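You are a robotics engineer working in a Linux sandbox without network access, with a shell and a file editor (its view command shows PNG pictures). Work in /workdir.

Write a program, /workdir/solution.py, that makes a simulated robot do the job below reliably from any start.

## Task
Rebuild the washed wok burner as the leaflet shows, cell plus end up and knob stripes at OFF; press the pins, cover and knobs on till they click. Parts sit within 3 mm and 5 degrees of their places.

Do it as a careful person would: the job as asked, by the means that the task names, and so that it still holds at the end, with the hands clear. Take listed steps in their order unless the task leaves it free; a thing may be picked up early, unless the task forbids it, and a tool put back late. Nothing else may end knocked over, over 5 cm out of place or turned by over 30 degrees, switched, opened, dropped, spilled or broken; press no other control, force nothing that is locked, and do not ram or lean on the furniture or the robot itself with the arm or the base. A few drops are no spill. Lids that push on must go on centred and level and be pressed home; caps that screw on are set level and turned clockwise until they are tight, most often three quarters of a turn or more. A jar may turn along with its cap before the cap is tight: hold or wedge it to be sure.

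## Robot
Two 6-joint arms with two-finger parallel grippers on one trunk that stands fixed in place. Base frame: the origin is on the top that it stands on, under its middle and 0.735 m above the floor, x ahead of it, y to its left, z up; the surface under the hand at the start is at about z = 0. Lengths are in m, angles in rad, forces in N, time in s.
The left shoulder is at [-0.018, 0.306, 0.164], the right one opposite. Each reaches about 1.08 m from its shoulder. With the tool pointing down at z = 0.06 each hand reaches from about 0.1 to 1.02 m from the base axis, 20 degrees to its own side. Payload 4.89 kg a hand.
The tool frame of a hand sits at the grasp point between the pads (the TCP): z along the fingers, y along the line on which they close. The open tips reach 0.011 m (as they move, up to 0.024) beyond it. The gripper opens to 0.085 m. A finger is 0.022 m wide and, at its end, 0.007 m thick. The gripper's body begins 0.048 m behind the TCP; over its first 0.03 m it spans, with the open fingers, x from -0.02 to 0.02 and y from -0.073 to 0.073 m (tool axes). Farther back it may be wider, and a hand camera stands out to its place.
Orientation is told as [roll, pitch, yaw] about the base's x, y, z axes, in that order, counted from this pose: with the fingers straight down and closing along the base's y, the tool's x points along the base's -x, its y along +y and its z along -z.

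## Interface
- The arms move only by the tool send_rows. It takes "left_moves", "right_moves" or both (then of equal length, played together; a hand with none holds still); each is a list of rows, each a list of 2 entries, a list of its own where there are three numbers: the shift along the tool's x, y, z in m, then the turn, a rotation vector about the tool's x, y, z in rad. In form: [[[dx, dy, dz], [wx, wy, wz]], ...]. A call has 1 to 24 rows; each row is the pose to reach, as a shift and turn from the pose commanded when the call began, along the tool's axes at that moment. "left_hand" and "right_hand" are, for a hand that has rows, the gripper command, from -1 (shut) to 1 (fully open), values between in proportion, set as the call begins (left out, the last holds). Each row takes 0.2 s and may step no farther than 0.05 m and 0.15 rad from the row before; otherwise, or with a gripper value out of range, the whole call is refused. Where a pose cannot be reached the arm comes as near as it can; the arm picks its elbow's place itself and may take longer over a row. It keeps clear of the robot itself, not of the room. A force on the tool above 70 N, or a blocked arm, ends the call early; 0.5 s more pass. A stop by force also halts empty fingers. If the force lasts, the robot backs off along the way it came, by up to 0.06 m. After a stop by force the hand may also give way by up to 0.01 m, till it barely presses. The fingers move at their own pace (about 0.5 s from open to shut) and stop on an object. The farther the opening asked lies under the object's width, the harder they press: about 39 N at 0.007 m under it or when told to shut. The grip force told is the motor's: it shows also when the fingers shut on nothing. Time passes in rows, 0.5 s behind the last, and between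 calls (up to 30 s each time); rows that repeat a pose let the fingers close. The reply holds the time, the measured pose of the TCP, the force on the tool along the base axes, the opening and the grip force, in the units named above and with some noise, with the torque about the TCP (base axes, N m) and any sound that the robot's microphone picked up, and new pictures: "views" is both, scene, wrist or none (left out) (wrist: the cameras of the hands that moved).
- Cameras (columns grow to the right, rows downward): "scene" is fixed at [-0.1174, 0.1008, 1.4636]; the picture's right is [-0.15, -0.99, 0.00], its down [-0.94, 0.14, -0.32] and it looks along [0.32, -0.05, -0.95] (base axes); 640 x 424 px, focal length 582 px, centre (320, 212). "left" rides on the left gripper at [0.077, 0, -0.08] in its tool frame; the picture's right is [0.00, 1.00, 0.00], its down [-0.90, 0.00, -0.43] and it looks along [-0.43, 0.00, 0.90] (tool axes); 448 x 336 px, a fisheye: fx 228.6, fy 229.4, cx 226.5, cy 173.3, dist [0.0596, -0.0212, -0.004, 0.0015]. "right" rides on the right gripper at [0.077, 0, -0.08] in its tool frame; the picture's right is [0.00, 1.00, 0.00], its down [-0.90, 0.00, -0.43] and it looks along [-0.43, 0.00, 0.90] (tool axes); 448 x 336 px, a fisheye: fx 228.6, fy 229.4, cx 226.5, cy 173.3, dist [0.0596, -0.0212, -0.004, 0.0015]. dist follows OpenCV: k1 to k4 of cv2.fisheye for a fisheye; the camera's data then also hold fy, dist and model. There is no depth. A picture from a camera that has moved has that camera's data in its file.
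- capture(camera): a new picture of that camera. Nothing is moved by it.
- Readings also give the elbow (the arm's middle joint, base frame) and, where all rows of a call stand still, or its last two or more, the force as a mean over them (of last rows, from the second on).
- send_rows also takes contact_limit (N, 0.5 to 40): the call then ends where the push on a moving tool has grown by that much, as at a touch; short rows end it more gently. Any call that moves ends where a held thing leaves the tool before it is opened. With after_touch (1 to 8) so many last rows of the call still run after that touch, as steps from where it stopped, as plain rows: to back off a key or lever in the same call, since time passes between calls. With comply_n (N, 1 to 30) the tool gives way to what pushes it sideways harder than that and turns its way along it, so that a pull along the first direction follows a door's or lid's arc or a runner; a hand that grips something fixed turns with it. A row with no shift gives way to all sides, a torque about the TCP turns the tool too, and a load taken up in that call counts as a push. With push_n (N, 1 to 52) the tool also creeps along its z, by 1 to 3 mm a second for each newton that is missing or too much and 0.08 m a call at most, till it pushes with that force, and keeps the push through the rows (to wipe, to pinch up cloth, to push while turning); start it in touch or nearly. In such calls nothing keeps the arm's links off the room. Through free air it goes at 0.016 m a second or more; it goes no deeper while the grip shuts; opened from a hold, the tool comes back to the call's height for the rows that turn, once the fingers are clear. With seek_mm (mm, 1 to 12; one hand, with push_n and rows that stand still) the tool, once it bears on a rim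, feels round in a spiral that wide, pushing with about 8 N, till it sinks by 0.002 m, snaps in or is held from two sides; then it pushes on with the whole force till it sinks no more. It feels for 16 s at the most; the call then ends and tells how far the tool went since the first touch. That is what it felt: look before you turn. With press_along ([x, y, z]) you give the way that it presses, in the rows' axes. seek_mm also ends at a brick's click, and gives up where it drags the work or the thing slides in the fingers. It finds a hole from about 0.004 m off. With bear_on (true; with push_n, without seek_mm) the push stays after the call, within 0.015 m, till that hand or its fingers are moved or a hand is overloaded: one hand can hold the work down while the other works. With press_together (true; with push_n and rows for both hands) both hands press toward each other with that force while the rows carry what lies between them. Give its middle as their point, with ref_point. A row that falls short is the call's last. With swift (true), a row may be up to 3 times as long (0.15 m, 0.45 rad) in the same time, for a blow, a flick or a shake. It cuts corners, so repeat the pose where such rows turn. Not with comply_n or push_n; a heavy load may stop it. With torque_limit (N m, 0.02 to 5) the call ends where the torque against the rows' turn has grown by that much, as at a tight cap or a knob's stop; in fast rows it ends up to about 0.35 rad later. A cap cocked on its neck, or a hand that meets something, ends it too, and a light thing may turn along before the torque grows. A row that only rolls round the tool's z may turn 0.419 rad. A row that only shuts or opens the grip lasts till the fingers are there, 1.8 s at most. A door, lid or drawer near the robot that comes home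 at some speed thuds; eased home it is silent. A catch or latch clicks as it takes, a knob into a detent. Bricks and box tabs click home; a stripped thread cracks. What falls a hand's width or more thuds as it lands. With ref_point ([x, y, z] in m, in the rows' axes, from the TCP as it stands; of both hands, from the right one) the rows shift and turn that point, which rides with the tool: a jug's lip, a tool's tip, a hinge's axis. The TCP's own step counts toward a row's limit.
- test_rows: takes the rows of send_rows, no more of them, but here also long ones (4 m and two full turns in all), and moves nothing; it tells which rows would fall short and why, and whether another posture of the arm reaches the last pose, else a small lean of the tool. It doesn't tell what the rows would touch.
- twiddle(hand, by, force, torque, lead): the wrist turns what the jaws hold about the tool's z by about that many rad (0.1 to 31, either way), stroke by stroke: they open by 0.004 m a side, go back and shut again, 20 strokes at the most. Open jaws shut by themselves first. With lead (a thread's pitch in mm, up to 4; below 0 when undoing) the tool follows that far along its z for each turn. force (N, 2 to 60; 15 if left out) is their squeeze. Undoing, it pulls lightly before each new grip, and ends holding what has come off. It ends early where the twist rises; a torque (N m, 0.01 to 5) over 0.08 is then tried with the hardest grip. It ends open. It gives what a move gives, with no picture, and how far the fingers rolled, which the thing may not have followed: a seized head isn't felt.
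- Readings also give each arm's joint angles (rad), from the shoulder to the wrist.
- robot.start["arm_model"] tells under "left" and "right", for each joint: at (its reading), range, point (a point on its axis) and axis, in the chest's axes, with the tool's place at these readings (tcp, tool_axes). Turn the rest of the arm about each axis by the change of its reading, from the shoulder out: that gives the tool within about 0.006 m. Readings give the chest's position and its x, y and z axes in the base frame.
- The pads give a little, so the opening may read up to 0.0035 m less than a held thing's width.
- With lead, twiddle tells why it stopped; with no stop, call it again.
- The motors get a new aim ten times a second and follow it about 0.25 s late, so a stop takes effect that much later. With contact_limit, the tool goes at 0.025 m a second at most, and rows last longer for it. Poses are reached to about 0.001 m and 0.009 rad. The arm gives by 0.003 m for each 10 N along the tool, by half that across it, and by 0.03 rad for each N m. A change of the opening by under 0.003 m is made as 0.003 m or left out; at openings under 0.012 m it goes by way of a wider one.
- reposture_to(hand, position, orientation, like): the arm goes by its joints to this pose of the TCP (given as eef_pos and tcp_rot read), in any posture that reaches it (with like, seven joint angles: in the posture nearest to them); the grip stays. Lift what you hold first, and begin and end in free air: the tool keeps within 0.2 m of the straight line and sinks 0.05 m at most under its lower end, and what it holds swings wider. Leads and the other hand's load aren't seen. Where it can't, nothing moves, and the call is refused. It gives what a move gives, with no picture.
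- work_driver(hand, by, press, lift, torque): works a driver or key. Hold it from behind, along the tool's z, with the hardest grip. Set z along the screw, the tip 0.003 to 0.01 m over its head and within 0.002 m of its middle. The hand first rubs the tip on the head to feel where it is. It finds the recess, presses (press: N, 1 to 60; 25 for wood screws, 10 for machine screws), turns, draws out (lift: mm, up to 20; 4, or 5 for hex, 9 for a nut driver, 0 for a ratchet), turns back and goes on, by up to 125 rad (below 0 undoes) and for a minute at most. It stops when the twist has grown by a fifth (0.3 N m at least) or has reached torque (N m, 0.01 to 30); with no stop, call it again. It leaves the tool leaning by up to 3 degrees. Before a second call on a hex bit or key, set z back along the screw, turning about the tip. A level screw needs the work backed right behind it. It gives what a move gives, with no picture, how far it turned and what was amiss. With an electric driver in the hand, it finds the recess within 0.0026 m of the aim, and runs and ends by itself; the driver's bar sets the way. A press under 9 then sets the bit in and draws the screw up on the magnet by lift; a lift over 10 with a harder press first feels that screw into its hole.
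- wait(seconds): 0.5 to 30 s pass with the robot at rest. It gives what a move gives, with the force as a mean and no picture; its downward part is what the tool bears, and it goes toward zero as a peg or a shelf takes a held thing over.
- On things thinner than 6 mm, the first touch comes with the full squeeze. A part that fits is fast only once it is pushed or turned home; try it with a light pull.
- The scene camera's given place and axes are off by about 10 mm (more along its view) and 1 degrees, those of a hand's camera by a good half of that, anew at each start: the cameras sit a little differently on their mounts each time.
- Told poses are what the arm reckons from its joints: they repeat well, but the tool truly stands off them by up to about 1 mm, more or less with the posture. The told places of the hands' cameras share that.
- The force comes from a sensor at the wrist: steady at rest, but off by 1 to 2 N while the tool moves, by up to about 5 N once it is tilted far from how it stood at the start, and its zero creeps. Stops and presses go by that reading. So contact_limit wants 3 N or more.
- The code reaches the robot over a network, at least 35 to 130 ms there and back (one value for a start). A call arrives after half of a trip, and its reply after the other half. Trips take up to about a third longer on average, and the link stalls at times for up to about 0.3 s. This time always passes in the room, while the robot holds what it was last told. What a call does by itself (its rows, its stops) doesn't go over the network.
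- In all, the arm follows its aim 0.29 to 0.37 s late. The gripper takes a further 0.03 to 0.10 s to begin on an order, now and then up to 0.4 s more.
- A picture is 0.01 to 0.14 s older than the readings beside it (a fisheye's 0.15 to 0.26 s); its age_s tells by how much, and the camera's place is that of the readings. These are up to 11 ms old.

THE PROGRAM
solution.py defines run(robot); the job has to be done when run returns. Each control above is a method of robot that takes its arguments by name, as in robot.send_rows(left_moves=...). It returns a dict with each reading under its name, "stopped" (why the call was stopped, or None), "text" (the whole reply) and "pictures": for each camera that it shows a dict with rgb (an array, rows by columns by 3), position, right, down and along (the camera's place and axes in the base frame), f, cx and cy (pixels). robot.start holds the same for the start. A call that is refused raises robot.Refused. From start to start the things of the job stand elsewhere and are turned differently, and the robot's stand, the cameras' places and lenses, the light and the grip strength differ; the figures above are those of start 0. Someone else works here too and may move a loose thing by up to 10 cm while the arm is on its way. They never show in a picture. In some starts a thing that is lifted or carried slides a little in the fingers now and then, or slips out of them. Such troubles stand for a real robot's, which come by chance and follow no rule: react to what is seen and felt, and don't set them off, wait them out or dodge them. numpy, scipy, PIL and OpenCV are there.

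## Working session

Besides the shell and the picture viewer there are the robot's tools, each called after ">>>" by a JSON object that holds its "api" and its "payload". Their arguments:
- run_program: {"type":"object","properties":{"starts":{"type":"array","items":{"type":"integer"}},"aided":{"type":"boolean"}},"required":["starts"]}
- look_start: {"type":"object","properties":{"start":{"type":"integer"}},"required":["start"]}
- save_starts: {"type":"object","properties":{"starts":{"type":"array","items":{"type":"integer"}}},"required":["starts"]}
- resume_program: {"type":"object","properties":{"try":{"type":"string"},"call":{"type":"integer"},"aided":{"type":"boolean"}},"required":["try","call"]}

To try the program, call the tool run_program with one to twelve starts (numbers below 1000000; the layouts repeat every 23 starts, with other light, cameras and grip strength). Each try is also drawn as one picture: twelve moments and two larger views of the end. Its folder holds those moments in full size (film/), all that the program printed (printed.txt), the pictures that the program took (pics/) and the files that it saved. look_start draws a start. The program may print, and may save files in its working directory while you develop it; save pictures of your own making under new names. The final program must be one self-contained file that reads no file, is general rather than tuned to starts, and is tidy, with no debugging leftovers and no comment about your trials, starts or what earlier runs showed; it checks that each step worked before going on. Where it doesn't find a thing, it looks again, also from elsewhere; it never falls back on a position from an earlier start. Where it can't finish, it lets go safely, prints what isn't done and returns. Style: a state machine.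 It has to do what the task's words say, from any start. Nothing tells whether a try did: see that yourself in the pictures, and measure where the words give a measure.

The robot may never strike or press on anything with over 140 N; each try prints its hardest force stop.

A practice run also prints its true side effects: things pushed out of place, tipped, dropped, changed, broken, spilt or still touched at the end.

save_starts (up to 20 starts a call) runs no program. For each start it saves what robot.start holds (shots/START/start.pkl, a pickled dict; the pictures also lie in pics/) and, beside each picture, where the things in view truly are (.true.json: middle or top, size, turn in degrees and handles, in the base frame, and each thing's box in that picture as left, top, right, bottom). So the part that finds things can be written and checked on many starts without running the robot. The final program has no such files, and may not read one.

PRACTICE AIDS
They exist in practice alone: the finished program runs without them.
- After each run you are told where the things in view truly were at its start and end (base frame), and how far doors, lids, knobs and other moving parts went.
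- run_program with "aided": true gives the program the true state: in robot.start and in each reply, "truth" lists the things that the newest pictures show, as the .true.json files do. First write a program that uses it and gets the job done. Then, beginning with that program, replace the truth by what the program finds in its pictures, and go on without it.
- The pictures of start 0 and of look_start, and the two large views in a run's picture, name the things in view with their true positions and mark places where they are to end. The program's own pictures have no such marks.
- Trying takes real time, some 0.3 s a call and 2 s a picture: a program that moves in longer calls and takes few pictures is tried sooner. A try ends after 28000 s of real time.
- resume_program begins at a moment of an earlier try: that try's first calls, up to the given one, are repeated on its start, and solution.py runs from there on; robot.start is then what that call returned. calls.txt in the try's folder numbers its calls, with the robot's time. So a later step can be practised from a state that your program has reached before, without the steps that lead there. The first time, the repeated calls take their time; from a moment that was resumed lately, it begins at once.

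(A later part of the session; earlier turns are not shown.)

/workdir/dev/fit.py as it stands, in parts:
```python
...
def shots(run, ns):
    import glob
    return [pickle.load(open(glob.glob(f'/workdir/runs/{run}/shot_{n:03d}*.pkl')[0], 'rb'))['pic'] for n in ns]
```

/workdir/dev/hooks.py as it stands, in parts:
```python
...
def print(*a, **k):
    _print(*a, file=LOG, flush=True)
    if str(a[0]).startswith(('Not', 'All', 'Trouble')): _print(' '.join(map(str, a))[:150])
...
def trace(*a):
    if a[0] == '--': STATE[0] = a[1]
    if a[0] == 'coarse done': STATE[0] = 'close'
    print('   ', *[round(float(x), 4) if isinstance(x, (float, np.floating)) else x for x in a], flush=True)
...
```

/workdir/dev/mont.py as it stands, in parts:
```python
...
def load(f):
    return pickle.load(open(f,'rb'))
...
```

>>> {"api": "run_program", "payload": {"starts": [0,1,3,4,6,7,8,9,10,11,12,13], "aided": true}}

```text
start 0: the program ran to its end; ended at 340 s after 132 calls; force stops 0; side effects: none; picture: runs/012_start0/film.png
truly, at the start (base frame, m): wok burner case middle [0.292, 0.069, 0.05], turned -95.0 degrees; blue drip pan middle [0.42, 0.346, 0.01], turned -92.0 degrees; burner head middle [0.196, 0.298, 0.022], turned -72.0 degrees; brass flame ring middle [0.227, 0.469, 0.008], turned -112.0 degrees; brass centre burner middle [0.238, -0.278, 0.019], turned -62.0 degrees; red cell middle [0.328, -0.295, 0.039], turned -90.0 degrees; wok support arm middle [0.414, -0.144, 0.04], turned 0.0 degrees; wok support arm middle [0.414, -0.192, 0.04], turned 0.0 degrees; wok support arm middle [0.414, -0.24, 0.04], turned 0.0 degrees; wok support arm middle [0.414, -0.288, 0.04], turned 0.0 degrees; wok support arm middle [0.414, -0.336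, 0.04], turned 0.0 degrees; chrome bezel middle [0.238, -0.14, 0.02], turned -90.0 degrees; chrome bezel middle [0.238, -0.212, 0.02], turned -90.0 degrees; cell cover middle [0.628, -0.156, 0.011], turned -20.0 degrees; white spark pin middle [0.186, -0.42, 0.022], turned -110.0 degrees; black gas knob middle [0.104, -0.144, 0.012], turned -15.0 degrees
truly, at the end (base frame, m): wok burner case middle [0.292, 0.069, 0.05], turned -95.0 degrees; blue drip pan middle [0.327, 0.065, 0.08], turned -97.0 degrees; burner head middle [0.196, 0.298, 0.022], turned -72.0 degrees; brass flame ring middle [0.227, 0.469, 0.008], turned -112.0 degrees; red cell middle [0.328, -0.295, 0.039], turned -90.0 degrees; wok support arm middle [0.414, -0.144, 0.04], turned 0.0 degrees; wok support arm middle [0.414, -0.192, 0.04], turned 0.0 degrees; wok support arm middle [0.414, -0.24, 0.04], turned 0.0 degrees; wok support arm middle [0.414, -0.288, 0.04], turned 0.0 degrees; wok support arm middle [0.414, -0.336, 0.04], turned 0.0 degrees; chrome bezel middle [0.238, -0.14, 0.02], turned -90.0 degrees; chrome bezel middle [0.238, -0.212, 0.02], turned -90.0 degrees; cell cover middle [0.628, -0.156, 0.011], turned -20.0 degrees; white spark pin middle [0.312, 0.125, 0.093], turned 135.0 degrees; black gas knob middle [0.104, -0.144, 0.012], turned -15.0 degrees
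Trouble with the burner head: the right arm was stopped on its way: out of reach
Trouble with the burner head: the right arm was stopped on its way: out of reach
Trouble with the burner head: the right arm was stopped on its way: out of reach
Trouble with the burner head: the right arm was stopped on its way: out of reach
Trouble with the burner head: the right arm was stopped on its way: out of reach
Trouble with the burner head: the right arm was stopped on its way: out of reach
Trouble with the burner head: the right arm was stopped on its way: out of reach
Trouble with the burner head: the right arm was stopped on its way: out of reach
Trouble with the burner head: the right arm was stopped on its way: out of reach
Not done: burner head, flame ring, centre burner, support arm, support arm, support arm, support arm, support arm, cell, cell cover, bezel, bezel, kno

start 1: the program ran to its end; ended at 742 s after 375 calls; force stops 0; side effects: wb cover is still touched; picture: runs/012_start1/film.png
truly, at the start (base frame, m): wok burner case middle [0.304, 0.161, 0.05], turned -93.0 degrees; blue drip pan middle [0.428, 0.45, 0.01], turned -90.0 degrees; burner head middle [0.221, 0.39, 0.022], turned 22.0 degrees; brass flame ring middle [0.171, 0.562, 0.008], turned -143.0 degrees; brass centre burner middle [0.349, -0.062, 0.019], turned -116.0 degrees; red cell middle [0.364, -0.193, 0.039], turned -91.0 degrees; wok support arm middle [0.453, -0.043, 0.04], turned -1.0 degrees; wok support arm middle [0.452, -0.091, 0.04], turned -1.0 degrees; wok support arm middle [0.451, -0.139, 0.04], turned -1.0 degrees; wok support arm middle [0.45, -0.187, 0.04], turned -1.0 degrees; wok support arm middle [0.449, -0.235, 0.04], turned -1.0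 degrees; chrome bezel middle [0.277, -0.036, 0.02], turned -91.0 degrees; chrome bezel middle [0.276, -0.108, 0.02], turned -91.0 degrees; cell cover middle [0.401, -0.346, 0.011], turned -71.0 degrees; white spark pin middle [0.53, -0.054, 0.022], turned -50.0 degrees; black gas knob middle [0.227, -0.18, 0.018], turned -65.0 degrees
truly, at the end (base frame, m): wok burner case middle [0.304, 0.161, 0.05], turned -93.0 degrees; blue drip pan middle [0.34, 0.16, 0.08], turned -148.0 degrees; burner head middle [0.338, 0.16, 0.092], turned -1.0 degrees; brass flame ring middle [0.339, 0.159, 0.1], turned 114.0 degrees; brass centre burner middle [0.338, 0.159, 0.117], turned -92.0 degrees; red cell middle [0.192, 0.264, 0.059], turned -49.0 degrees; wok support arm middle [0.26, 0.108, 0.102], turned -147.0 degrees; wok support arm middle [0.433, 0.156, 0.102], turned -3.0 degrees; wok support arm middle [0.264, 0.219, 0.102], turned 142.0 degrees; wok support arm middle [0.372, 0.249, 0.102], turned 69.0 degrees; wok support arm middle [0.365, 0.068, 0.102], turned -75.0 degrees; chrome bezel middle [0.277, -0.036, 0.02], turned -91.0 degrees; chrome bezel middle [0.276, -0.108, 0.02], turned -91.0 degrees; cell cover middle [0.191, 0.264, 0.109], turned -30.0 degrees; white spark pin middle [0.323, 0.219, 0.093], turned -24.0 degrees; black gas knob middle [0.226, -0.18, 0.018], turned -65.0 degrees
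Trouble with the cell cover: it did not go in
Trouble with the cell cover: it did not go in
Trouble with the cell cover: it did not go in
Trouble with the cell cover: the hand was stopped: out of reach
Trouble with the cell cover: the hand was stopped: out of reach
Trouble with the cell cover: the hand was stopped: out of reach
Trouble with the cell cover: the hand was stopped: out of reach
Trouble with the cell cover: the hand was stopped: out of reach
Trouble with the cell cover: the hand was stopped: out of reach
Not done: cell cover, bezel, bezel, knob, knob

start 3: the program ran to its end; ended at 569 s after 276 calls; force stops 0; side effects: none; picture: runs/012_start3/film.png
truly, at the start (base frame, m): wok burner case middle [0.307, -0.034, 0.05], turned 91.0 degrees; blue drip pan middle [0.409, 0.282, 0.01], turned -90.0 degrees; burner head middle [0.214, 0.189, 0.022], turned 52.0 degrees; brass flame ring middle [0.03, 0.225, 0.008], turned -177.0 degrees; brass centre burner middle [0.401, -0.332, 0.019], turned -86.0 degrees; red cell middle [0.395, -0.394, 0.039], turned -98.0 degrees; wok support arm middle [0.5, -0.256, 0.04], turned -8.0 degrees; wok support arm middle [0.494, -0.303, 0.04], turned -8.0 degrees; wok support arm middle [0.487, -0.351, 0.04], turned -8.0 degrees; wok support arm middle [0.481, -0.398, 0.04], turned -8.0 degrees; wok support arm middle [0.474, -0.446, 0.04], turned -8.0 degrees; chrome bezel middle [0.327, -0.228, 0.02], turned -98.0 degrees; chrome bezel middle [0.317, -0.299, 0.02], turned -98.0 degrees; cell cover middle [0.198, -0.458, 0.011], turned -106.0 degrees; white spark pin middle [0.563, -0.26, 0.03], turned 159.0 degrees; black gas knob middle [0.321, -0.399, 0.02], turned -31.0 degrees
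truly, at the end (base frame, m): wok burner case middle [0.307, -0.034, 0.05], turned 91.0 degrees; blue drip pan middle [0.273, -0.035, 0.08], turned -89.0 degrees; burner head middle [0.272, -0.035, 0.092], turned 27.0 degrees; brass flame ring middle [0.272, -0.034, 0.1], turned -152.0 degrees; brass centre burner middle [0.272, -0.034, 0.117], turned -53.0 degrees; red cell middle [0.395, -0.393, 0.039], turned -98.0 degrees; wok support arm middle [0.245, -0.125, 0.102], turned -107.0 degrees; wok support arm middle [0.349, -0.088, 0.102], turned -35.0 degrees; wok support arm middle [0.488, -0.349, 0.04], turned -8.0 degrees; wok support arm middle [0.482, -0.396, 0.04], turned -8.0 degrees; wok support arm middle [0.178, -0.036, 0.102], turned -179.0 degrees; chrome bezel middle [0.326, -0.227, 0.02], turned -98.0 degrees; chrome bezel middle [0.317, -0.298, 0.02], turned -98.0 degrees; cell cover middle [0.198, -0.458, 0.011], turned -106.0 degrees; white spark pin middle [0.293, -0.093, 0.093], turned -177.0 degrees; black gas knob middle [0.322, -0.398, 0.02], turned -30.0 degrees
Trouble with the drip pan: it is no longer where it was
Trouble with the centre burner: the hand was stopped: stopped in row 5 (left hand): the held thing left the tool; the commanded pose is now the measur
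Trouble with the support arm: the hand was stopped: stopped in row 5 (right hand): the held thing left the tool; the commanded pose is now the measure
Trouble with the support arm: no grip was found
Trouble with the support arm: no grip was found
Trouble with the support arm: no grip was found
Trouble with the support arm: no grip was found
Trouble with the support arm: no grip was found
Trouble with the support arm: no grip was found
Trouble with the support arm: no grip was found
Trouble with the support arm: no grip was found
Trouble with the support arm: no grip was found
Not done: support arm, support arm, cell, cell cover, bezel, bezel, knob, knob

start 4: the program ran to its end; ended at 686 s after 339 calls; force stops 0; side effects: wb arm2 is still touched; picture: runs/012_start4/film.png
truly, at the start (base frame, m): wok burner case middle [0.357, -0.139, 0.05], turned -90.0 degrees; blue drip pan middle [0.388, 0.21, 0.01], turned -87.0 degrees; burner head middle [0.179, 0.127, 0.022], turned 57.0 degrees; brass flame ring middle [0.18, 0.324, 0.008], turned -173.0 degrees; brass centre burner middle [0.307, -0.415, 0.019], turned -109.0 degrees; red cell middle [0.328, -0.495, 0.039], turned -90.0 degrees; wok support arm middle [0.414, -0.344, 0.04], turned 0.0 degrees; wok support arm middle [0.414, -0.392, 0.04], turned 0.0 degrees; wok support arm middle [0.414, -0.44, 0.04], turned 0.0 degrees; wok support arm middle [0.414, -0.488, 0.04], turned 0.0 degrees; wok support arm middle [0.414, -0.536, 0.04], turned 0.0 degrees; chrome bezel middle [0.238, -0.34, 0.02], turned -90.0 degrees; chrome bezel middle [0.238, -0.412, 0.02], turned -90.0 degrees; cell cover middle [0.496, -0.376, 0.016], turned -7.0 degrees; white spark pin middle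 [0.166, -0.554, 0.022], turned 140.0 degrees; black gas knob middle [0.238, -0.48, 0.02], turned -55.0 degrees
truly, at the end (base frame, m): wok burner case middle [0.357, -0.139, 0.05], turned -90.0 degrees; blue drip pan middle [0.391, -0.139, 0.08], turned -115.0 degrees; burner head middle [0.392, -0.139, 0.092], turned 16.0 degrees; brass flame ring middle [0.392, -0.139, 0.1], turned 131.0 degrees; brass centre burner middle [0.392, -0.14, 0.117], turned -50.0 degrees; red cell middle [0.328, -0.495, 0.039], turned -90.0 degrees; wok support arm middle [0.486, -0.139, 0.102], turned 0.0 degrees; wok support arm middle [0.315, -0.083, 0.102], turned 143.0 degrees; wok support arm middle [0.421, -0.229, 0.103], turned -72.0 degrees; wok support arm middle [0.315, -0.194, 0.102], turned -144.0 degrees; wok support arm middle [0.421, -0.049, 0.102], turned 72.0 degrees; chrome bezel middle [0.238, -0.34, 0.02], turned -90.0 degrees; chrome bezel middle [0.238, -0.412, 0.02], turned -90.0 degrees; cell cover middle [0.496, -0.377, 0.016], turned -7.0 degrees; white spark pin middle [0.373, -0.08, 0.093], turned 106.0 degrees; black gas knob middle [0.238, -0.48, 0.02], turned -55.0 degrees
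Trouble with the support arm: it did not go in
Trouble with the support arm: it did not go in
Trouble with the support arm: it did not go in
Trouble with the support arm: it did not go in
Trouble with the support arm: it did not go in
Trouble with the support arm: it did not go in
Trouble with the support arm: it did not go in
Trouble with the support arm: it did not go in
Trouble with the support arm: it did not go in
Not done: support arm, cell, cell cover, bezel, bezel, knob, knob

start 6: the program ran to its end; ended at 748 s after 409 calls; force stops 0; side effects: none; picture: runs/012_start6/film.png
truly, at the start (base frame, m): wok burner case middle [0.297, 0.066, 0.05], turned -94.0 degrees; blue drip pan middle [0.428, 0.35, 0.01], turned -90.0 degrees; burner head middle [0.173, 0.288, 0.022], turned -101.0 degrees; brass flame ring middle [0.225, 0.493, 0.008], turned -60.0 degrees; brass centre burner middle [0.27, -0.219, 0.019], turned -66.0 degrees; red cell middle [0.28, -0.293, 0.039], turned -92.0 degrees; wok support arm middle [0.371, -0.145, 0.04], turned -2.0 degrees; wok support arm middle [0.37, -0.193, 0.04], turned -2.0 degrees; wok support arm middle [0.368, -0.241, 0.04], turned -2.0 degrees; wok support arm middle [0.367, -0.289, 0.04], turned -2.0 degrees; wok support arm middle [0.365, -0.337, 0.04], turned -2.0 degrees; chrome bezel middle [0.196, -0.135, 0.02], turned -92.0 degrees; chrome bezel middle [0.193, -0.207, 0.02], turned -92.0 degrees; cell cover middle [0.513, -0.395, 0.011], turned 115.0 degrees; white spark pin middle [0.518, -0.155, 0.022], turned -176.0 degrees; black gas knob middle [0.191, -0.275, 0.02], turned -57.0 degrees
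truly, at the end (base frame, m): wok burner case middle [0.297, 0.066, 0.05], turned -94.0 degrees; blue drip pan middle [0.332, 0.064, 0.08], turned -111.0 degrees; burner head middle [0.332, 0.063, 0.092], turned -115.0 degrees; brass flame ring middle [0.333, 0.063, 0.1], turned -151.0 degrees; brass centre burner middle [0.333, 0.063, 0.117], turned -44.0 degrees; red cell middle [0.187, 0.171, 0.059], turned -65.0 degrees; wok support arm middle [0.427, 0.056, 0.102], turned -4.0 degrees; wok support arm middle [0.367, 0.151, 0.102], turned 69.0 degrees; wok support arm middle [0.252, 0.014, 0.102], turned -148.0 degrees; wok support arm middle [0.355, -0.028, 0.102], turned -76.0 degrees; wok support arm middle [0.259, 0.124, 0.102], turned 140.0 degrees; chrome bezel middle [0.174, 0.059, 0.075], turned -80.0 degrees; chrome bezel middle [0.168, -0.017, 0.075], turned -47.0 degrees; cell cover middle [0.187, 0.172, 0.086], turned -176.0 degrees; black gas knob middle [0.174, 0.06, 0.091], turned -94.0 degrees; black gas knob middle [0.169, -0.017, 0.091], turned -91.0 degrees
Trouble with the drip pan: the fingers did not close on it
Trouble with the white spark pin: it did not go in
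All parts are in place.

start 7: the program ran to its end; ended at 770 s after 387 calls; force stops 0; side effects: none; picture: runs/012_start7/film.png
truly, at the start (base frame, m): wok burner case middle [0.357, 0.061, 0.05], turned -89.0 degrees; blue drip pan middle [0.421, 0.361, 0.01], turned -90.0 degrees; burner head middle [0.216, 0.359, 0.022], turned 31.0 degrees; brass flame ring middle [0.278, 0.575, 0.008], turned -70.0 degrees; brass centre burner middle [0.333, -0.259, 0.019], turned -94.0 degrees; red cell middle [0.329, -0.309, 0.039], turned -94.0 degrees; wok support arm middle [0.426, -0.165, 0.04], turned -4.0 degrees; wok support arm middle [0.423, -0.213, 0.04], turned -4.0 degrees; wok support arm middle [0.419, -0.261, 0.04], turned -4.0 degrees; wok support arm middle [0.416, -0.309, 0.04], turned -4.0 degrees; wok support arm middle [0.412, -0.356, 0.04], turned -4.0 degrees; chrome bezel middle [0.251, -0.148, 0.02], turned -94.0 degrees; chrome bezel middle [0.246, -0.22, 0.02], turned -94.0 degrees; cell cover middle [0.274, -0.36, 0.019], turned 176.0 degrees; white spark pin middle [0.326, -0.367, 0.03], turned -7.0 degrees; black gas knob middle [0.241, -0.287, 0.02], turned -59.0 degrees
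truly, at the end (base frame, m): wok burner case middle [0.357, 0.061, 0.05], turned -89.0 degrees; blue drip pan middle [0.391, 0.061, 0.08], turned -115.0 degrees; burner head middle [0.392, 0.063, 0.092], turned 1.0 degrees; brass flame ring middle [0.392, 0.062, 0.1], turned -171.0 degrees; brass centre burner middle [0.392, 0.062, 0.117], turned -62.0 degrees; wok support arm middle [0.423, -0.028, 0.102], turned -71.0 degrees; wok support arm middle [0.316, 0.116, 0.102], turned 145.0 degrees; wok support arm middle [0.317, 0.006, 0.102], turned -143.0 degrees; wok support arm middle [0.419, 0.152, 0.102], turned 72.0 degrees; wok support arm middle [0.486, 0.064, 0.102], turned 1.0 degrees; chrome bezel middle [0.235, 0.045, 0.075], turned -79.0 degrees; chrome bezel middle [0.236, -0.032, 0.075], turned -75.0 degrees; cell cover middle [0.238, 0.157, 0.086], turned -152.0 degrees; white spark pin middle [0.372, 0.12, 0.093], turned 61.0 degrees; black gas knob middle [0.235, 0.044, 0.091], turned -85.0 degrees; copper flame sensor middle [0.374, 0.003, 0.093], turned -12.0 degrees
All parts are in place.

start 8: the program ran to its end; ended at 785 s after 395 calls; force stops 0; side effects: none; picture: runs/012_start8/film.png
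truly, at the start (base frame, m): wok burner case middle [0.352, 0.163, 0.05], turned -96.0 degrees; blue drip pan middle [0.419, 0.475, 0.01], turned -86.0 degrees; burner head middle [0.231, 0.387, 0.022], turned -96.0 degrees; brass flame ring middle [0.202, 0.576, 0.008], turned 45.0 degrees; brass centre burner middle [0.328, -0.145, 0.019], turned -90.0 degrees; red cell middle [0.328, -0.195, 0.039], turned -90.0 degrees; wok support arm middle [0.414, -0.044, 0.04], turned 0.0 degrees; wok support arm middle [0.414, -0.092, 0.04], turned 0.0 degrees; wok support arm middle [0.414, -0.14, 0.04], turned 0.0 degrees; wok support arm middle [0.414, -0.188, 0.04], turned 0.0 degrees; wok support arm middle [0.414, -0.236, 0.04], turned 0.0 degrees; chrome bezel middle [0.238, -0.04, 0.02], turned -90.0 degrees; chrome bezel middle [0.238, -0.112, 0.02], turned -90.0 degrees; cell cover middle [0.538, -0.076, 0.011], turned -176.0 degrees; white spark pin middle [0.187, -0.285, 0.022], turned 30.0 degrees; black gas knob middle [0.238, -0.18, 0.02], turned -55.0 degrees
truly, at the end (base frame, m): wok burner case middle [0.352, 0.163, 0.05], turned -96.0 degrees; blue drip pan middle [0.388, 0.16, 0.08], turned -137.0 degrees; burner head middle [0.387, 0.16, 0.092], turned -119.0 degrees; brass flame ring middle [0.387, 0.159, 0.1], turned -66.0 degrees; brass centre burner middle [0.388, 0.159, 0.117], turned -68.0 degrees; wok support arm middle [0.425, 0.245, 0.102], turned 66.0 degrees; wok support arm middle [0.481, 0.15, 0.102], turned -6.0 degrees; wok support arm middle [0.317, 0.222, 0.102], turned 138.0 degrees; wok support arm middle [0.306, 0.112, 0.102], turned -150.0 degrees; wok support arm middle [0.406, 0.076, 0.104], turned -75.0 degrees; chrome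 bezel middle [0.222, 0.084, 0.075], turned -82.0 degrees; chrome bezel middle [0.229, 0.16, 0.075], turned -65.0 degrees; cell cover middle [0.246, 0.272, 0.086], turned -143.0 degrees; white spark pin middle [0.374, 0.219, 0.094], turned -59.0 degrees; black gas knob middle [0.229, 0.16, 0.091], turned -93.0 degrees; copper flame sensor middle [0.362, 0.103, 0.093], turned 100.0 degrees
All parts are in place.

start 9: the program ran to its end; ended at 824 s after 404 calls; force stops 0; side effects: none; picture: runs/012_start9/film.png
truly, at the start (base frame, m): wok burner case middle [0.327, 0.067, 0.05], turned -85.0 degrees; blue drip pan middle [0.428, 0.35, 0.01], turned -90.0 degrees; burner head middle [0.17, 0.303, 0.022], turned 109.0 degrees; brass centre burner middle [0.324, -0.239, 0.019], turned -89.0 degrees; red cell middle [0.325, -0.289, 0.039], turned -89.0 degrees; wok support arm middle [0.409, -0.137, 0.04], turned 1.0 degrees; wok support arm middle [0.41, -0.185, 0.04], turned 1.0 degrees; wok support arm middle [0.41, -0.233, 0.04], turned 1.0 degrees; wok support arm middle [0.411, -0.281, 0.04], turned 1.0 degrees; wok support arm middle [0.412, -0.329, 0.04], turned 1.0 degrees; chrome bezel middle [0.233, -0.135, 0.02], turned -89.0 degrees; chrome bezel middle [0.234, -0.207, 0.02], turned -89.0 degrees; cell cover middle [0.375, -0.476, 0.011], turned 123.0 degrees; white spark pin middle [0.494, -0.105, 0.022], turned 5.0 degrees; black gas knob middle [0.243, -0.315, 0.02], turned 25.0 degrees; copper flame sensor middle [0.502, -0.336, 0.022], turned 127.0 degrees
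truly, at the end (base frame, m): wok burner case middle [0.327, 0.067, 0.05], turned -85.0 degrees; blue drip pan middle [0.361, 0.071, 0.08], turned -131.0 degrees; burner head middle [0.361, 0.07, 0.092], turned 96.0 degrees; brass flame ring middle [0.361, 0.07, 0.1], turned 180.0 degrees; brass centre burner middle [0.361, 0.07, 0.117], turned -70.0 degrees; wok support arm middle [0.29, 0.009, 0.102], turned -139.0 degrees; wok support arm middle [0.282, 0.119, 0.102], turned 149.0 degrees; wok support arm middle [0.383, 0.162, 0.102], turned 77.0 degrees; wok support arm middle [0.399, -0.018, 0.102], turned -68.0 degrees; wok support arm middle [0.457, 0.078, 0.102], turned 4.0 degrees; chrome bezel middle [0.212, -0.034, 0.075], turned -71.0 degrees; chrome bezel middle [0.205, 0.043, 0.075], turned -58.0 degrees; cell cover middle [0.202, 0.156, 0.086], turned -136.0 degrees; white spark pin middle [0.338, 0.127, 0.093], turned 34.0 degrees; black gas knob middle [0.206, 0.043, 0.091], turned -76.0 degrees; copper flame sensor middle [0.347, 0.01, 0.093], turned -174.0 degrees
All parts are in place.

start 10: the program ran to its end; ended at 173 s after 64 calls; force stops 0; side effects: none; picture: runs/012_start10/film.png
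truly, at the start (base frame, m): wok burner case middle [0.33, 0.101, 0.05], turned -90.0 degrees; blue drip pan middle [0.374, 0.396, 0.01], turned -92.0 degrees; burner head middle [0.183, 0.336, 0.022], turned 94.0 degrees; brass flame ring middle [0.193, 0.535, 0.008], turned -177.0 degrees; brass centre burner middle [0.337, -0.197, 0.019], turned -89.0 degrees; red cell middle [0.337, -0.247, 0.039], turned -89.0 degrees; wok support arm middle [0.422, -0.095, 0.04], turned 1.0 degrees; wok support arm middle [0.422, -0.143, 0.04], turned 1.0 degrees; wok support arm middle [0.423, -0.191, 0.04], turned 1.0 degrees; wok support arm middle [0.423, -0.239, 0.04], turned 1.0 degrees; wok support arm middle [0.424, -0.287, 0.04], turned 1.0 degrees; chrome bezel middle [0.246, -0.093, 0.02], turned -89.0 degrees; chrome bezel middle [0.246, -0.165, 0.02], turned -89.0 degrees; cell cover middle [0.095, -0.055, 0.011], turned 162.0 degrees; white spark pin middle [0.345, -0.37, 0.022], turned 37.0 degrees; black gas knob middle [0.278, -0.234, 0.02], turned 80.0 degrees
truly, at the end (base frame, m): wok burner case middle [0.33, 0.101, 0.05], turned -90.0 degrees; blue drip pan middle [0.374, 0.396, 0.01], turned -92.0 degrees; burner head middle [0.183, 0.336, 0.022], turned 94.0 degrees; brass flame ring middle [0.193, 0.535, 0.008], turned -177.0 degrees; brass centre burner middle [0.337, -0.197, 0.019], turned -89.0 degrees; red cell middle [0.337, -0.247, 0.039], turned -89.0 degrees; wok support arm middle [0.422, -0.095, 0.04], turned 1.0 degrees; wok support arm middle [0.422, -0.143, 0.04], turned 1.0 degrees; wok support arm middle [0.423, -0.191, 0.04], turned 1.0 degrees; wok support arm middle [0.423, -0.239, 0.04], turned 1.0 degrees; wok support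 arm middle [0.424, -0.287, 0.04], turned 1.0 degrees; chrome bezel middle [0.246, -0.093, 0.02], turned -89.0 degrees; chrome bezel middle [0.246, -0.165, 0.02], turned -89.0 degrees; cell cover middle [0.095, -0.055, 0.011], turned 162.0 degrees; white spark pin middle [0.345, -0.37, 0.022], turned 37.0 degrees; black gas knob middle [0.278, -0.234, 0.02], turned 80.0 degrees
Trouble with the survey: the left arm was stopped on its way: stopped in row 17 (left hand): the arm was blocked (upper arm on something outside); the
Not done: drip pan, white spark pin, copper flame sensor, burner head, flame ring, centre burner, support arm, support arm, support arm, support arm,

start 11: the program ran to its end; ended at 798 s after 412 calls; force stops 0; side effects: none; picture: runs/012_start11/film.png
truly, at the start (base frame, m): wok burner case middle [0.351, 0.175, 0.05], turned -88.0 degrees; blue drip pan middle [0.428, 0.45, 0.01], turned -90.0 degrees; burner head middle [0.242, 0.394, 0.022], turned 5.0 degrees; brass flame ring middle [0.239, 0.565, 0.008], turned -91.0 degrees; brass centre burner middle [0.328, -0.145, 0.019], turned -90.0 degrees; red cell middle [0.328, -0.195, 0.039], turned -90.0 degrees; wok support arm middle [0.414, -0.044, 0.04], turned 0.0 degrees; wok support arm middle [0.414, -0.092, 0.04], turned 0.0 degrees; wok support arm middle [0.414, -0.14, 0.04], turned 0.0 degrees; wok support arm middle [0.414, -0.188, 0.04], turned 0.0 degrees; wok support arm middle [0.414, -0.236, 0.04], turned 0.0 degrees; chrome bezel middle [0.238, -0.04, 0.02], turned -90.0 degrees; chrome bezel middle [0.238, -0.112, 0.02], turned -90.0 degrees; cell cover middle [0.633, 0.085, 0.011], turned -144.0 degrees; white spark pin middle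 [0.379, -0.264, 0.03], turned 168.0 degrees; black gas knob middle [0.393, -0.338, 0.012], turned 178.0 degrees
truly, at the end (base frame, m): wok burner case middle [0.351, 0.175, 0.05], turned -88.0 degrees; blue drip pan middle [0.386, 0.177, 0.08], turned -140.0 degrees; burner head middle [0.385, 0.176, 0.092], turned -6.0 degrees; brass flame ring middle [0.385, 0.176, 0.1], turned -178.0 degrees; brass centre burner middle [0.386, 0.176, 0.117], turned -57.0 degrees; wok support arm middle [0.418, 0.087, 0.102], turned -70.0 degrees; wok support arm middle [0.307, 0.229, 0.102], turned 146.0 degrees; wok support arm middle [0.311, 0.118, 0.102], turned -142.0 degrees; wok support arm middle [0.412, 0.267, 0.102], turned 74.0 degrees; wok support arm middle [0.48, 0.179, 0.102], turned 2.0 degrees; chrome bezel middle [0.23, 0.156, 0.075], turned -88.0 degrees; chrome bezel middle [0.232, 0.079, 0.075], turned -73.0 degrees; cell cover middle [0.23, 0.269, 0.086], turned -137.0 degrees; white spark pin middle [0.365, 0.234, 0.093], turned -148.0 degrees; black gas knob middle [0.232, 0.078, 0.091], turned -90.0 degrees; copper flame sensor middle [0.369, 0.117, 0.093], turned -160.0 degrees
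All parts are in place.

start 12: the program ran to its end; ended at 391 s after 157 calls; force stops 1, the hardest at 70 N; side effects: none; picture: runs/012_start12/film.png
truly, at the start (base frame, m): wok burner case middle [0.34, 0.059, 0.05], turned -91.0 degrees; blue drip pan middle [0.42, 0.348, 0.01], turned -93.0 degrees; burner head middle [0.192, 0.285, 0.022], turned 2.0 degrees; brass flame ring middle [0.224, 0.463, 0.008], turned -165.0 degrees; brass centre burner middle [0.328, -0.245, 0.019], turned -90.0 degrees; red cell middle [0.328, -0.295, 0.039], turned -90.0 degrees; wok support arm middle [0.414, -0.144, 0.04], turned 0.0 degrees; wok support arm middle [0.414, -0.192, 0.04], turned 0.0 degrees; wok support arm middle [0.414, -0.24, 0.04], turned 0.0 degrees; wok support arm middle [0.414, -0.288, 0.04], turned 0.0 degrees; wok support arm middle [0.414, -0.336, 0.04], turned 0.0 degrees; chrome bezel middle [0.238, -0.14, 0.02], turned -90.0 degrees; chrome bezel middle [0.238, -0.212, 0.02], turned -90.0 degrees; cell cover middle [0.043, -0.216, 0.011], turned -13.0 degrees; white spark pin middle [0.323, -0.366, 0.03], turned 142.0 degrees; black gas knob middle [0.254, -0.298, 0.02], turned 180.0 degrees
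truly, at the end (base frame, m): wok burner case middle [0.34, 0.059, 0.05], turned -91.0 degrees; blue drip pan middle [0.374, 0.057, 0.08], turned -100.0 degrees; burner head middle [0.192, 0.285, 0.022], turned 2.0 degrees; brass flame ring middle [0.224, 0.463, 0.008], turned -165.0 degrees; brass centre burner middle [0.328, -0.245, 0.019], turned -90.0 degrees; red cell middle [0.328, -0.295, 0.039], turned -90.0 degrees; wok support arm middle [0.414, -0.144, 0.04], turned 0.0 degrees; wok support arm middle [0.414, -0.192, 0.04], turned 0.0 degrees; wok support arm middle [0.414, -0.24, 0.04], turned 0.0 degrees; wok support arm middle [0.414, -0.288, 0.04], turned 0.0 degrees; wok support arm middle [0.414, -0.336, 0.04], turned 0.0 degrees; chrome bezel middle [0.238, -0.14, 0.02], turned -90.0 degrees; chrome bezel middle [0.238, -0.212, 0.02], turned -90.0 degrees; cell cover middle [0.043, -0.216, 0.011], turned -13.0 degrees; white spark pin middle [0.356, 0.117, 0.093], turned -149.0 degrees; black gas knob middle [0.254, -0.298, 0.02], turned 180.0 degrees
Trouble with the copper flame sensor: it is no longer where it was
Trouble with the burner head: the right arm was stopped on its way: out of reach
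Trouble with the burner head: the right arm was stopped on its way: out of reach
Trouble with the burner head: the right arm was stopped on its way: out of reach
Trouble with the burner head: the right arm was stopped on its way: out of reach
Trouble with the burner head: the right arm was stopped on its way: out of reach
Trouble with the burner head: the right arm was stopped on its way: out of reach
Trouble with the burner head: the right arm was stopped on its way: out of reach
Trouble with the burner head: the right arm was stopped on its way: out of reach
Trouble with the burner head: the right arm was stopped on its way: out of reach
Not done: burner head, flame ring, centre burner, support arm, support arm, support arm, support arm, support arm, cell, cell cover, bezel, bezel, kno

start 13: the program ran to its end; ended at 987 s after 454 calls; force stops 0; side effects: none; picture: runs/012_start13/film.png
truly, at the start (base frame, m): wok burner case middle [0.33, 0.166, 0.05], turned -94.0 degrees; blue drip pan middle [0.417, 0.489, 0.01], turned -91.0 degrees; burner head middle [0.233, 0.389, 0.022], turned -98.0 degrees; brass flame ring middle [0.148, 0.574, 0.008], turned 68.0 degrees; brass centre burner middle [0.328, -0.145, 0.019], turned -90.0 degrees; red cell middle [0.328, -0.195, 0.039], turned -90.0 degrees; wok support arm middle [0.414, -0.044, 0.04], turned 0.0 degrees; wok support arm middle [0.414, -0.092, 0.04], turned 0.0 degrees; wok support arm middle [0.414, -0.14, 0.04], turned 0.0 degrees; wok support arm middle [0.414, -0.188, 0.04], turned 0.0 degrees; wok support arm middle [0.414, -0.236, 0.04], turned 0.0 degrees; chrome bezel middle [0.238, -0.04, 0.02], turned -90.0 degrees; chrome bezel middle [0.238, -0.112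, 0.02], turned -90.0 degrees; cell cover middle [0.467, -0.371, 0.011], turned 158.0 degrees; white spark pin middle [0.419, -0.284, 0.022], turned 20.0 degrees; black gas knob middle [0.238, -0.18, 0.02], turned -55.0 degrees
truly, at the end (base frame, m): wok burner case middle [0.33, 0.167, 0.05], turned -94.0 degrees; blue drip pan middle [0.365, 0.164, 0.08], turned -154.0 degrees; burner head middle [0.364, 0.164, 0.092], turned -160.0 degrees; brass flame ring middle [0.364, 0.163, 0.1], turned -18.0 degrees; brass centre burner middle [0.365, 0.164, 0.117], turned -60.0 degrees; wok support arm middle [0.459, 0.157, 0.102], turned -5.0 degrees; wok support arm middle [0.387, 0.072, 0.102], turned -76.0 degrees; wok support arm middle [0.284, 0.114, 0.102], turned -148.0 degrees; wok support arm middle [0.402, 0.252, 0.102], turned 68.0 degrees; wok support arm middle [0.292, 0.225, 0.102], turned 140.0 degrees; chrome bezel middle [0.207, 0.161, 0.075], turned -80.0 degrees; chrome bezel middle [0.202, 0.084, 0.075], turned -78.0 degrees; cell cover middle [0.221, 0.273, 0.086], turned -154.0 degrees; white spark pin middle [0.35, 0.224, 0.093], turned 60.0 degrees; black gas knob middle [0.207, 0.161, 0.091], turned -93.0 degrees; copper flame sensor middle [0.342, 0.107, 0.093], turned -2.0 degrees
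Trouble with the flame ring: the fingers did not close on it
Trouble with the centre burner: the hand was stopped: stopped in row 5 (left hand): the held thing left the tool; the commanded pose is now the measur
Trouble with the support arm: it is no longer where it was
All parts are in place.
```

```bash
cd /workdir; cat > dev/log.sh <<'E'
#!/bin/bash
cut -c1-${2:-210} /workdir/runs/$1/trace.txt
E
for s in 0 12; do dev/log.sh 012_start$s | sed -n '/Next: copper/,$p' | head -48; done; tail -5 runs/012_start0/calls.txt | cut -c1-300; dev/log.sh 012_start10 400| tail -12
```

```text
Next: copper flame sensor
    -- reach 299.8
    plan copper flame sensor right 3.96
    hold [ 0.008   0.0021 -0.0451] [ 0.573   0.0754 -2.8266] 0.034
    [snap 41 right]
    hover [-0.7  1.3 -0. ] 0.672
    -- take 304.9
    down None [-0.3254  0.027  -0.1633] [-0.2  0.6  0.6]
    [snap 42 right]
    grip 0.0115 [0.  0.5 0.1] 38.5
    lift 0.0115 [ 0.2  0.3 -0.3] [-0.05, 0.03, -0.05] None | 
    [snap 43 right]
    -- bring 311.6
    [snap 44 right]
    held 0.3472 0.2893 [-0.8 -2.3 -4.3] [ 0.06  0.24 -0.  ]
    aim held [-0.64  1.75 -0.44] [ 0.003 -0.003 -0.   ] case [-0.7   0.88  0.26] [0.0014 0.0002 0.0017] 0.72
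    [snap 45 right]
    held 0.4777 0.4379 [  5.8  16.8 -14.5] [ 0.08  0.32 -0.  ]
    aim held [-0.13 -0.47  0.19] [ 0.003 -0.003 -0.   ] case [-0.92  1.01  0.26] [ 0.0007 -0.0004  0.0015] 0.71
    -- insert 316.5
    in [-0.28  0.13  7.22] [-1.1  0.3  1.8] 0.0115 TOUCH | 
    push [-0.28  1.43 -5.48] [-0.2  0.8  1.5] 0.0115 stopped in row 3 (right hand): it sank and bears again, or is held from two sides; the commanded pose is now the measured one | the right tool went since the
    -- release 323.6
    open 0.0203 [0.  0.5 0.7] None | 
    -- check 326.8
    [snap 46 right]
    check [-0.36 -1.27  0.69] [-0.     0.001 -0.001] 0.6266
    -- choose 328.5
Next: burner head
    -- reach 328.5
    plan burner head right 1.9
    hold [-0.     -0.     -0.0515] [-0.     0.    -1.309] 0.057
Trouble with the burner head: the right arm was stopped on its way: out of reach
    -- recover 331.6
    -- choose 331.6
    -- reach 331.6
    plan burner head right 2.09
    hold [-0.     -0.     -0.0515] [-0.     -0.     -1.8326] 0.057
Trouble with the burner head: the right arm was stopped on its way: out of reach
    -- recover 332.9
    -- choose 332.9
    -- reach 332.9
    plan burner head right 2.21
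    hold [-0.     -0.     -0.0515] [-0.     0.    -1.309] 0.057
Trouble with the burner head: the right arm was stopped on its way: out of reach
    -- recover 333.9
    -- choose 333.9
    -- reach 333.9
Next: copper flame sensor
    -- search 262.8
    look right [ 0.17 -0.15  0.12] 8.04 1137.0
    [snap 42 right]
    look right [ 0.57 -0.48  0.1 ] 7.2 1093.5
    [snap 43 right]
    look right [ 0.38 -0.42  0.1 ] 6.33 1046.6
    [snap 44 right]
    copper flame sensor 0.65 [ 317. -148.   35.] 0.83 TAKEN
    copper flame sensor 0.63 [ 433. -394.   22.] 0.0 
    copper flame sensor 0.63 [ 316. -194.   35.] 0.76 
    copper flame sensor 0.6 [ 433. -394.   22.] 0.0 
    knob 0.44 [  51. -218.   20.] 0.05 
    knob 0.39 [ 235. -139.   18.] 0.24 
    knob 0.14 [ 106. -240.   83.] 0.07 
    knob 0.03 [ 233. -157.   27.] 0.0 
    knob 0.02 [ 234. -219.   10.] 0.23 
    knob 0.01 [408.  21.  85.] 0.27 
    knob -0.12 [295. -68.  75.] 0.36 
    knob -0.13 [123.  18.  85.] 0.06 
    knob -0.13 [359. -71.  12.] 0.0 
    knob -0.14 [ 109. -228.   80.] 0.1 
    knob -0.14 [ 465. -612.   14.] 0.27 
    knob -0.15 [ 129. -246.   12.] 0.0 
    -- reach 276.4
    plan copper flame sensor left 3.26
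    hold [-0.0011  0.004  -0.0475] [ 0.1832 -0.1406  1.8257] 0.034
    [snap 45 left]
    hover [-1.  -1.5 -0. ] 0.1195
Trouble with the copper flame sensor: it is no longer where it was
    -- recover 292.3
    -- choose 292.3
    -- search 292.3
    look left [ 0.28 -0.14  0.11] 4.61 66.0
    [snap 46 left]
    look left [ 0.44 -0.15  0.1 ] 1.8 41.4
    [snap 47 left]
    look left [ 0.26 -0.24  0.11] 1.32 33.5
    [snap 48 left]
    copper flame sensor 0.43 [ 425. -151.   29.] 0.0 
    copper flame sensor 0.36 [ 340. -276.   29.] 0.95 
    copper flame sensor 0.33 [ 410. -145.   27.] 0.52 
    copper flame sensor 0.31 [ 331. -185.   30.] 0.0 
    copper flame sensor 0.28 [ 330. -142.   29.] 0.0 
    knob 0.1 [ 248. -210.   16.] 0.15 
    knob 0.09 [181. -35.  82.] 0.0 
    knob 0.06 [ 247. -142.   16.] 0.13 
    knob -0.02 [ 437. -173.   16.] 0.03 
128 335.9 s send_rows
129 336.9 s send_rows
130 338.0 s send_rows
131 339.0 s send_rows
132 340.0 s send_rows
    look right [ 0.44 -0.19  0.13] 5.93 273.4
    [snap 21 right]
    look right [ 0.21 -0.23  0.1 ] 5.05 241.5
    [snap 22 right]
    look right [ 0.24 -0.13  0.11] 3.71 216.8
    [snap 23 right]
    look right [0.51 0.   0.14] 4.07 196.7
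    [snap 24 right]
Trouble with the survey: the left arm was stopped on its way: stopped in row 17 (left hand): the arm was blocked (upper arm on something outside); the commanded pose is now the measured one
    -- give_up 173.2
Not done: drip pan, white spark pin, copper flame sensor, burner head, flame ring, centre burner, support arm, support arm, support arm, support arm, support arm, cell, cell cover, bezel, bezel, knob, knob
cpu 71.453107114
```

```bash
cd /workdir; export OMP_NUM_THREADS=1 OPENBLAS_NUM_THREADS=1; dev/log.sh 012_start10 400| grep -v "^    [a-z ]* -\?[0-9.]* \[" | head -70; dev/log.sh 012_start12 300| grep -B12 -A3 "stopped in\|Trouble with the burner" | sed -n 1,70p; cat > dev/t_x.py <<'E'
exec(open('/workdir/dev/ev.py').read())
for run in ('012_start0','012_start12','012_start10'):
    S=pickle.load(open(f'/workdir/runs/{run}/shots.pkl','rb'))
    s=S[-1]; print(run,s['q'],s['pose'],s['walls'],s['leaflet'])
E
python3 dev/t_x.py
```

```text
    [snap 0 left]
    [snap 1 right]
    -- survey 0.0
    look left [0.6  0.11 0.31] 0.98 21.4
    [snap 2 left]
    look left [0.29 0.1  0.26] 2.79 26.3
    [snap 3 left]
    look left [ 0.33 -0.07  0.26] 0.84 10.8
    [snap 4 left]
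    look left [0.44 0.34 0.18] 13.31 231.4
    [snap 5 left]
    look left [0.32 0.52 0.19] 17.58 399.7
    [snap 6 left]
    look left [0.52 0.69 0.23] 11.29 303.9
    [snap 7 left]
    look left [0.19 0.65 0.19] 6.98 244.0
    [snap 8 left]
    look left [-0.02  0.17  0.2 ] 6.68 198.5
    [snap 9 left]
    look left [0.15 0.19 0.2 ] 2.95 158.9
    [snap 10 left]
    look left [0.52 0.48 0.2 ] 2.2 138.4
    [snap 11 left]
    look left [-0.04  0.7   0.21] 2.45 108.1
    [snap 12 left]
    look right [0.4  0.26 0.26] 0.17 4.2
    [snap 13 right]
    look right [0.39 0.01 0.27] 0.06 2.1
    [snap 14 right]
    look right [ 0.4  -0.1   0.29] 0.01 0.8
    [snap 15 right]
    look right [ 0.51 -0.39  0.21] 10.5 304.8
    [snap 16 right]
    look right [ 0.17 -0.24  0.21] 7.19 246.3
    [snap 17 right]
    look right [ 0.39 -0.37  0.16] 6.47 183.6
    [snap 18 right]
    look right [ 0.55 -0.18  0.23] 3.76 144.8
    [snap 19 right]
    look right [ 0.22 -0.5   0.23] 2.8 123.0
    [snap 20 right]
    mat 1.2096 0.7759 [ 0.4234 -0.1912] 0.0097
    mat 0.2749 0.1147 [ 0.2759 -0.1935] -3.132
    mat 0.2064 0.1021 [ 0.3568 -0.0677] 1.5721
    mat 0.2502 0.1482 [ 0.3178 -0.2394] -1.2397
    aid pin [ 0.345 -0.37   0.022] 0 None
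    coarse done
    look right [ 0.44 -0.19  0.13] 5.93 273.4
    [snap 21 right]
    look right [ 0.21 -0.23  0.1 ] 5.05 241.5
    [snap 22 right]
    look right [ 0.24 -0.13  0.11] 3.71 216.8
    [snap 23 right]
    look right [0.51 0.   0.14] 4.07 196.7
    [snap 24 right]
Trouble with the survey: the left arm was stopped on its way: stopped in row 17 (left hand): the arm was blocked (upper arm on something outside); the commanded pose is now the measured one
    -- give_up 173.2
Not done: drip pan, white spark pin, copper flame sensor, burner head, flame ring, centre burner, support arm, support arm, support arm, support arm, support arm, cell, cell cover, bezel, bezel, knob, knob
cpu 71.453107114
    grip 0.012 [-0.1 -0.1  0.4] 34.0
    lift 0.012 [ 0.  -0.4 -0.2] [0.08, -0.02, -0.02] None | 
    [snap 38 right]
    -- bring 237.8
    [snap 39 right]
    held 0.3369 0.3552 [ 0.6 -3.6 11. ] [ 0.07 -0.12  0.  ]
    aim held [-0.38  0.59  0.09] [ 0.001  0.001 -0.   ] case [-0.29 -0.28  0.36] [0.0019 0.0017 0.0003] 0.8
    [snap 40 right]
    held 0.4026 0.2207 [  3.  -11.6  12.8] [-0.2   0.34 -0.  ]
    aim held [-0.14 -0.96 -0.17] [-0.001 -0.003 -0.   ] case [-0.74 -0.29  0.55] [0.0013 0.0018 0.0006] 0.78
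    -- insert 243.8
    in [-0.3   0.05  5.66] [ 0.  -0.1 -1.4] 0.012 TOUCH | 
    push [-1.2  -1.55 -3.74] [-0.1  0.3  1.4] 0.0115 stopped in row 3 (right hand): it sank and bears again, or is held from two sides; the commanded pose is now the measured one | the right tool went since the first touch: [-0.0009, -0.0017, -0.0078] heard: snap stopped in row 3 (right hand): it sa
    -- release 258.0
    open 0.0205 [0.4 0.3 0.2] None | 
    -- check 261.1
--
    lift 0.012 [ 0.1  0.1 -0.8] [-0.01, 0.0, 0.01] None | 
    [snap 54 right]
    -- bring 347.1
    [snap 55 right]
    held 0.3236 0.3257 [ 4.2  2.7 -1.6] [ 0.07 -0.27  0.  ]
    aim held [0.61 0.88 0.13] [-0.001  0.001  0.   ] case [0.06 0.66 0.64] [ 0.0005  0.0015 -0.0012] 0.73
    [snap 56 right]
    held 0.1819 0.3197 [ 6.4  3.8 -9.5] [ 0.01 -0.03  0.  ]
    aim held [ 6.35  3.78 -9.45] [ 0.007 -0.025  0.   ] case [-0.13  0.46  0.75] [0.0002 0.0012 0.0003] 0.73
    -- insert 352.7
    in [-0.3  -0.14  0.33] [-0.6  0.2 -0.3] 0.012 TOUCH | 
    push [  2.1    1.86 -11.47] [ 2.9  5.1 16.6] 0.012 None | 
    push [  1.4    1.56 -16.27] [0.3 1.4 0.5] 0.012 stopped in row 3 (right hand): the force on the tool passed its limit at 70 N (the readings are from after the stop); the commanded pose is now the measured one | stops so far: 1, the hardest at 70 N stopped in row 3 (right hand): the force on the 
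    -- release 359.6
    open 0.0205 [ 0.  -0.2 -0.3] None | stops so far: 1, the hardest at 70 N
    -- press 362.6
    top [ 0.61  0.32 -4.84] [0.1 0.3 0. ] 0.0 None | stops so far: 1, the hardest at 70 N
    push [  0.51   0.62 -33.04] [-7.  -7.1 33.1] 0.0 None | stops so far: 1, the hardest at 70 N
    push [  0.51   0.62 -33.04] [-7.1 -7.  32.8] 0.0 None | stops so far: 1, the hardest at 70 N
    -- check 373.4
    [snap 57 right]
    check [-0.27 -0.46 -5.81] [ 0.    -0.001  0.   ] 0.0893
    -- choose 375.3
Next: burner head
    -- reach 375.3
    plan burner head right 2.6
    hold [-0.0009  0.0034 -0.0532] [ 0.1309  0.1706 -1.3044] 0.057
Trouble with the burner head: the right arm was stopped on its way: out of reach
    -- recover 378.9
    -- choose 378.9
    -- reach 378.9
    plan burner head right 2.82
    hold [-0.0017 -0.003  -0.0532] [-0.2093 -0.1209 -2.0862] 0.057
Trouble with the burner head: the right arm was stopped on its way: out of reach
    -- recover 380.8
    -- choose 380.8
    -- reach 380.8
    plan burner head right 2.71
    hold [-0.0017 -0.003  -0.0532] [-0.2093 -0.1209 -2.0862] 0.057
Trouble with the burner head: the right arm was stopped on its way: out of reach
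    -- recover 382.2
    -- choose 382.2
    -- reach 382.2
    plan burner head right 2.86
    hold [-0.0009  0.0034 -0.0532] [ 0.1309  0.1706 -1.3044] 0.057
Trouble with the burner head: the right arm was stopped on its way: out of reach
    -- recover 383.6
    -- choose 383.6
    -- reach 383.6
    plan burner head right 2.86
    hold [-0.0009  0.0034 -0.0532] [ 0.1309  0.1706 -1.3044] 0.057
Trouble with the burner head: the right arm was stopped on its way: out of reach
    -- recover 385.0
012_start0 {'left': array([ 0.003, -0.503,  1.011,  0.51 ,  1.567,  0.002]), 'right': array([ 0.862,  0.316,  1.655,  1.569,  1.723, -0.337])} [[-0.305 -0.943 -0.136  0.306]
 [-0.858  0.334 -0.391  0.017]
 [ 0.414 -0.003 -0.91   0.156]
 [ 0.     0.     0.     1.   ]] (np.float64(-0.6420000000000001), np.float64(0.7720000000000002), np.float64(0.7460000000000001)) [[1.    0.    0.    0.55 ]
 [0.    1.    0.    0.374]
 [0.    0.    1.    0.   ]
 [0.    0.    0.    1.   ]]
012_start12 {'left': array([-0.003, -0.497,  0.997,  0.496,  1.571, -0.002]), 'right': array([0.695, 0.133, 1.963, 2.094, 1.567, 0.182])} [[-0.871 -0.491 -0.005  0.353]
 [-0.491  0.871  0.001  0.   ]
 [ 0.004  0.003 -1.     0.146]
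 [ 0.     0.     0.     1.   ]] (np.float64(-0.6420000000000001), np.float64(0.7700000000000002), np.float64(0.7420000000000001)) [[1.    0.    0.    0.55 ]
 [0.    1.    0.    0.352]
 [0.    0.    1.    0.   ]
 [0.    0.    0.    1.   ]]
012_start10 {'left': array([-1.124, -0.672,  0.878,  0.208,  1.571, -1.124]), 'right': array([0.651, 0.733, 1.082, 1.206, 1.854, 2.766])} [[ 0.348  0.899 -0.267  0.509]
 [ 0.707 -0.439 -0.554  0.005]
 [-0.615  0.004 -0.788  0.138]
 [ 0.     0.     0.     1.   ]] (np.float64(-0.5900000000000001), np.float64(0.8200000000000003), np.float64(0.7480000000000001)) [[1.    0.    0.    0.536]
 [0.    1.    0.    0.42 ]
 [0.    0.    1.    0.   ]
 [0.    0.    0.    1.   ]]
```

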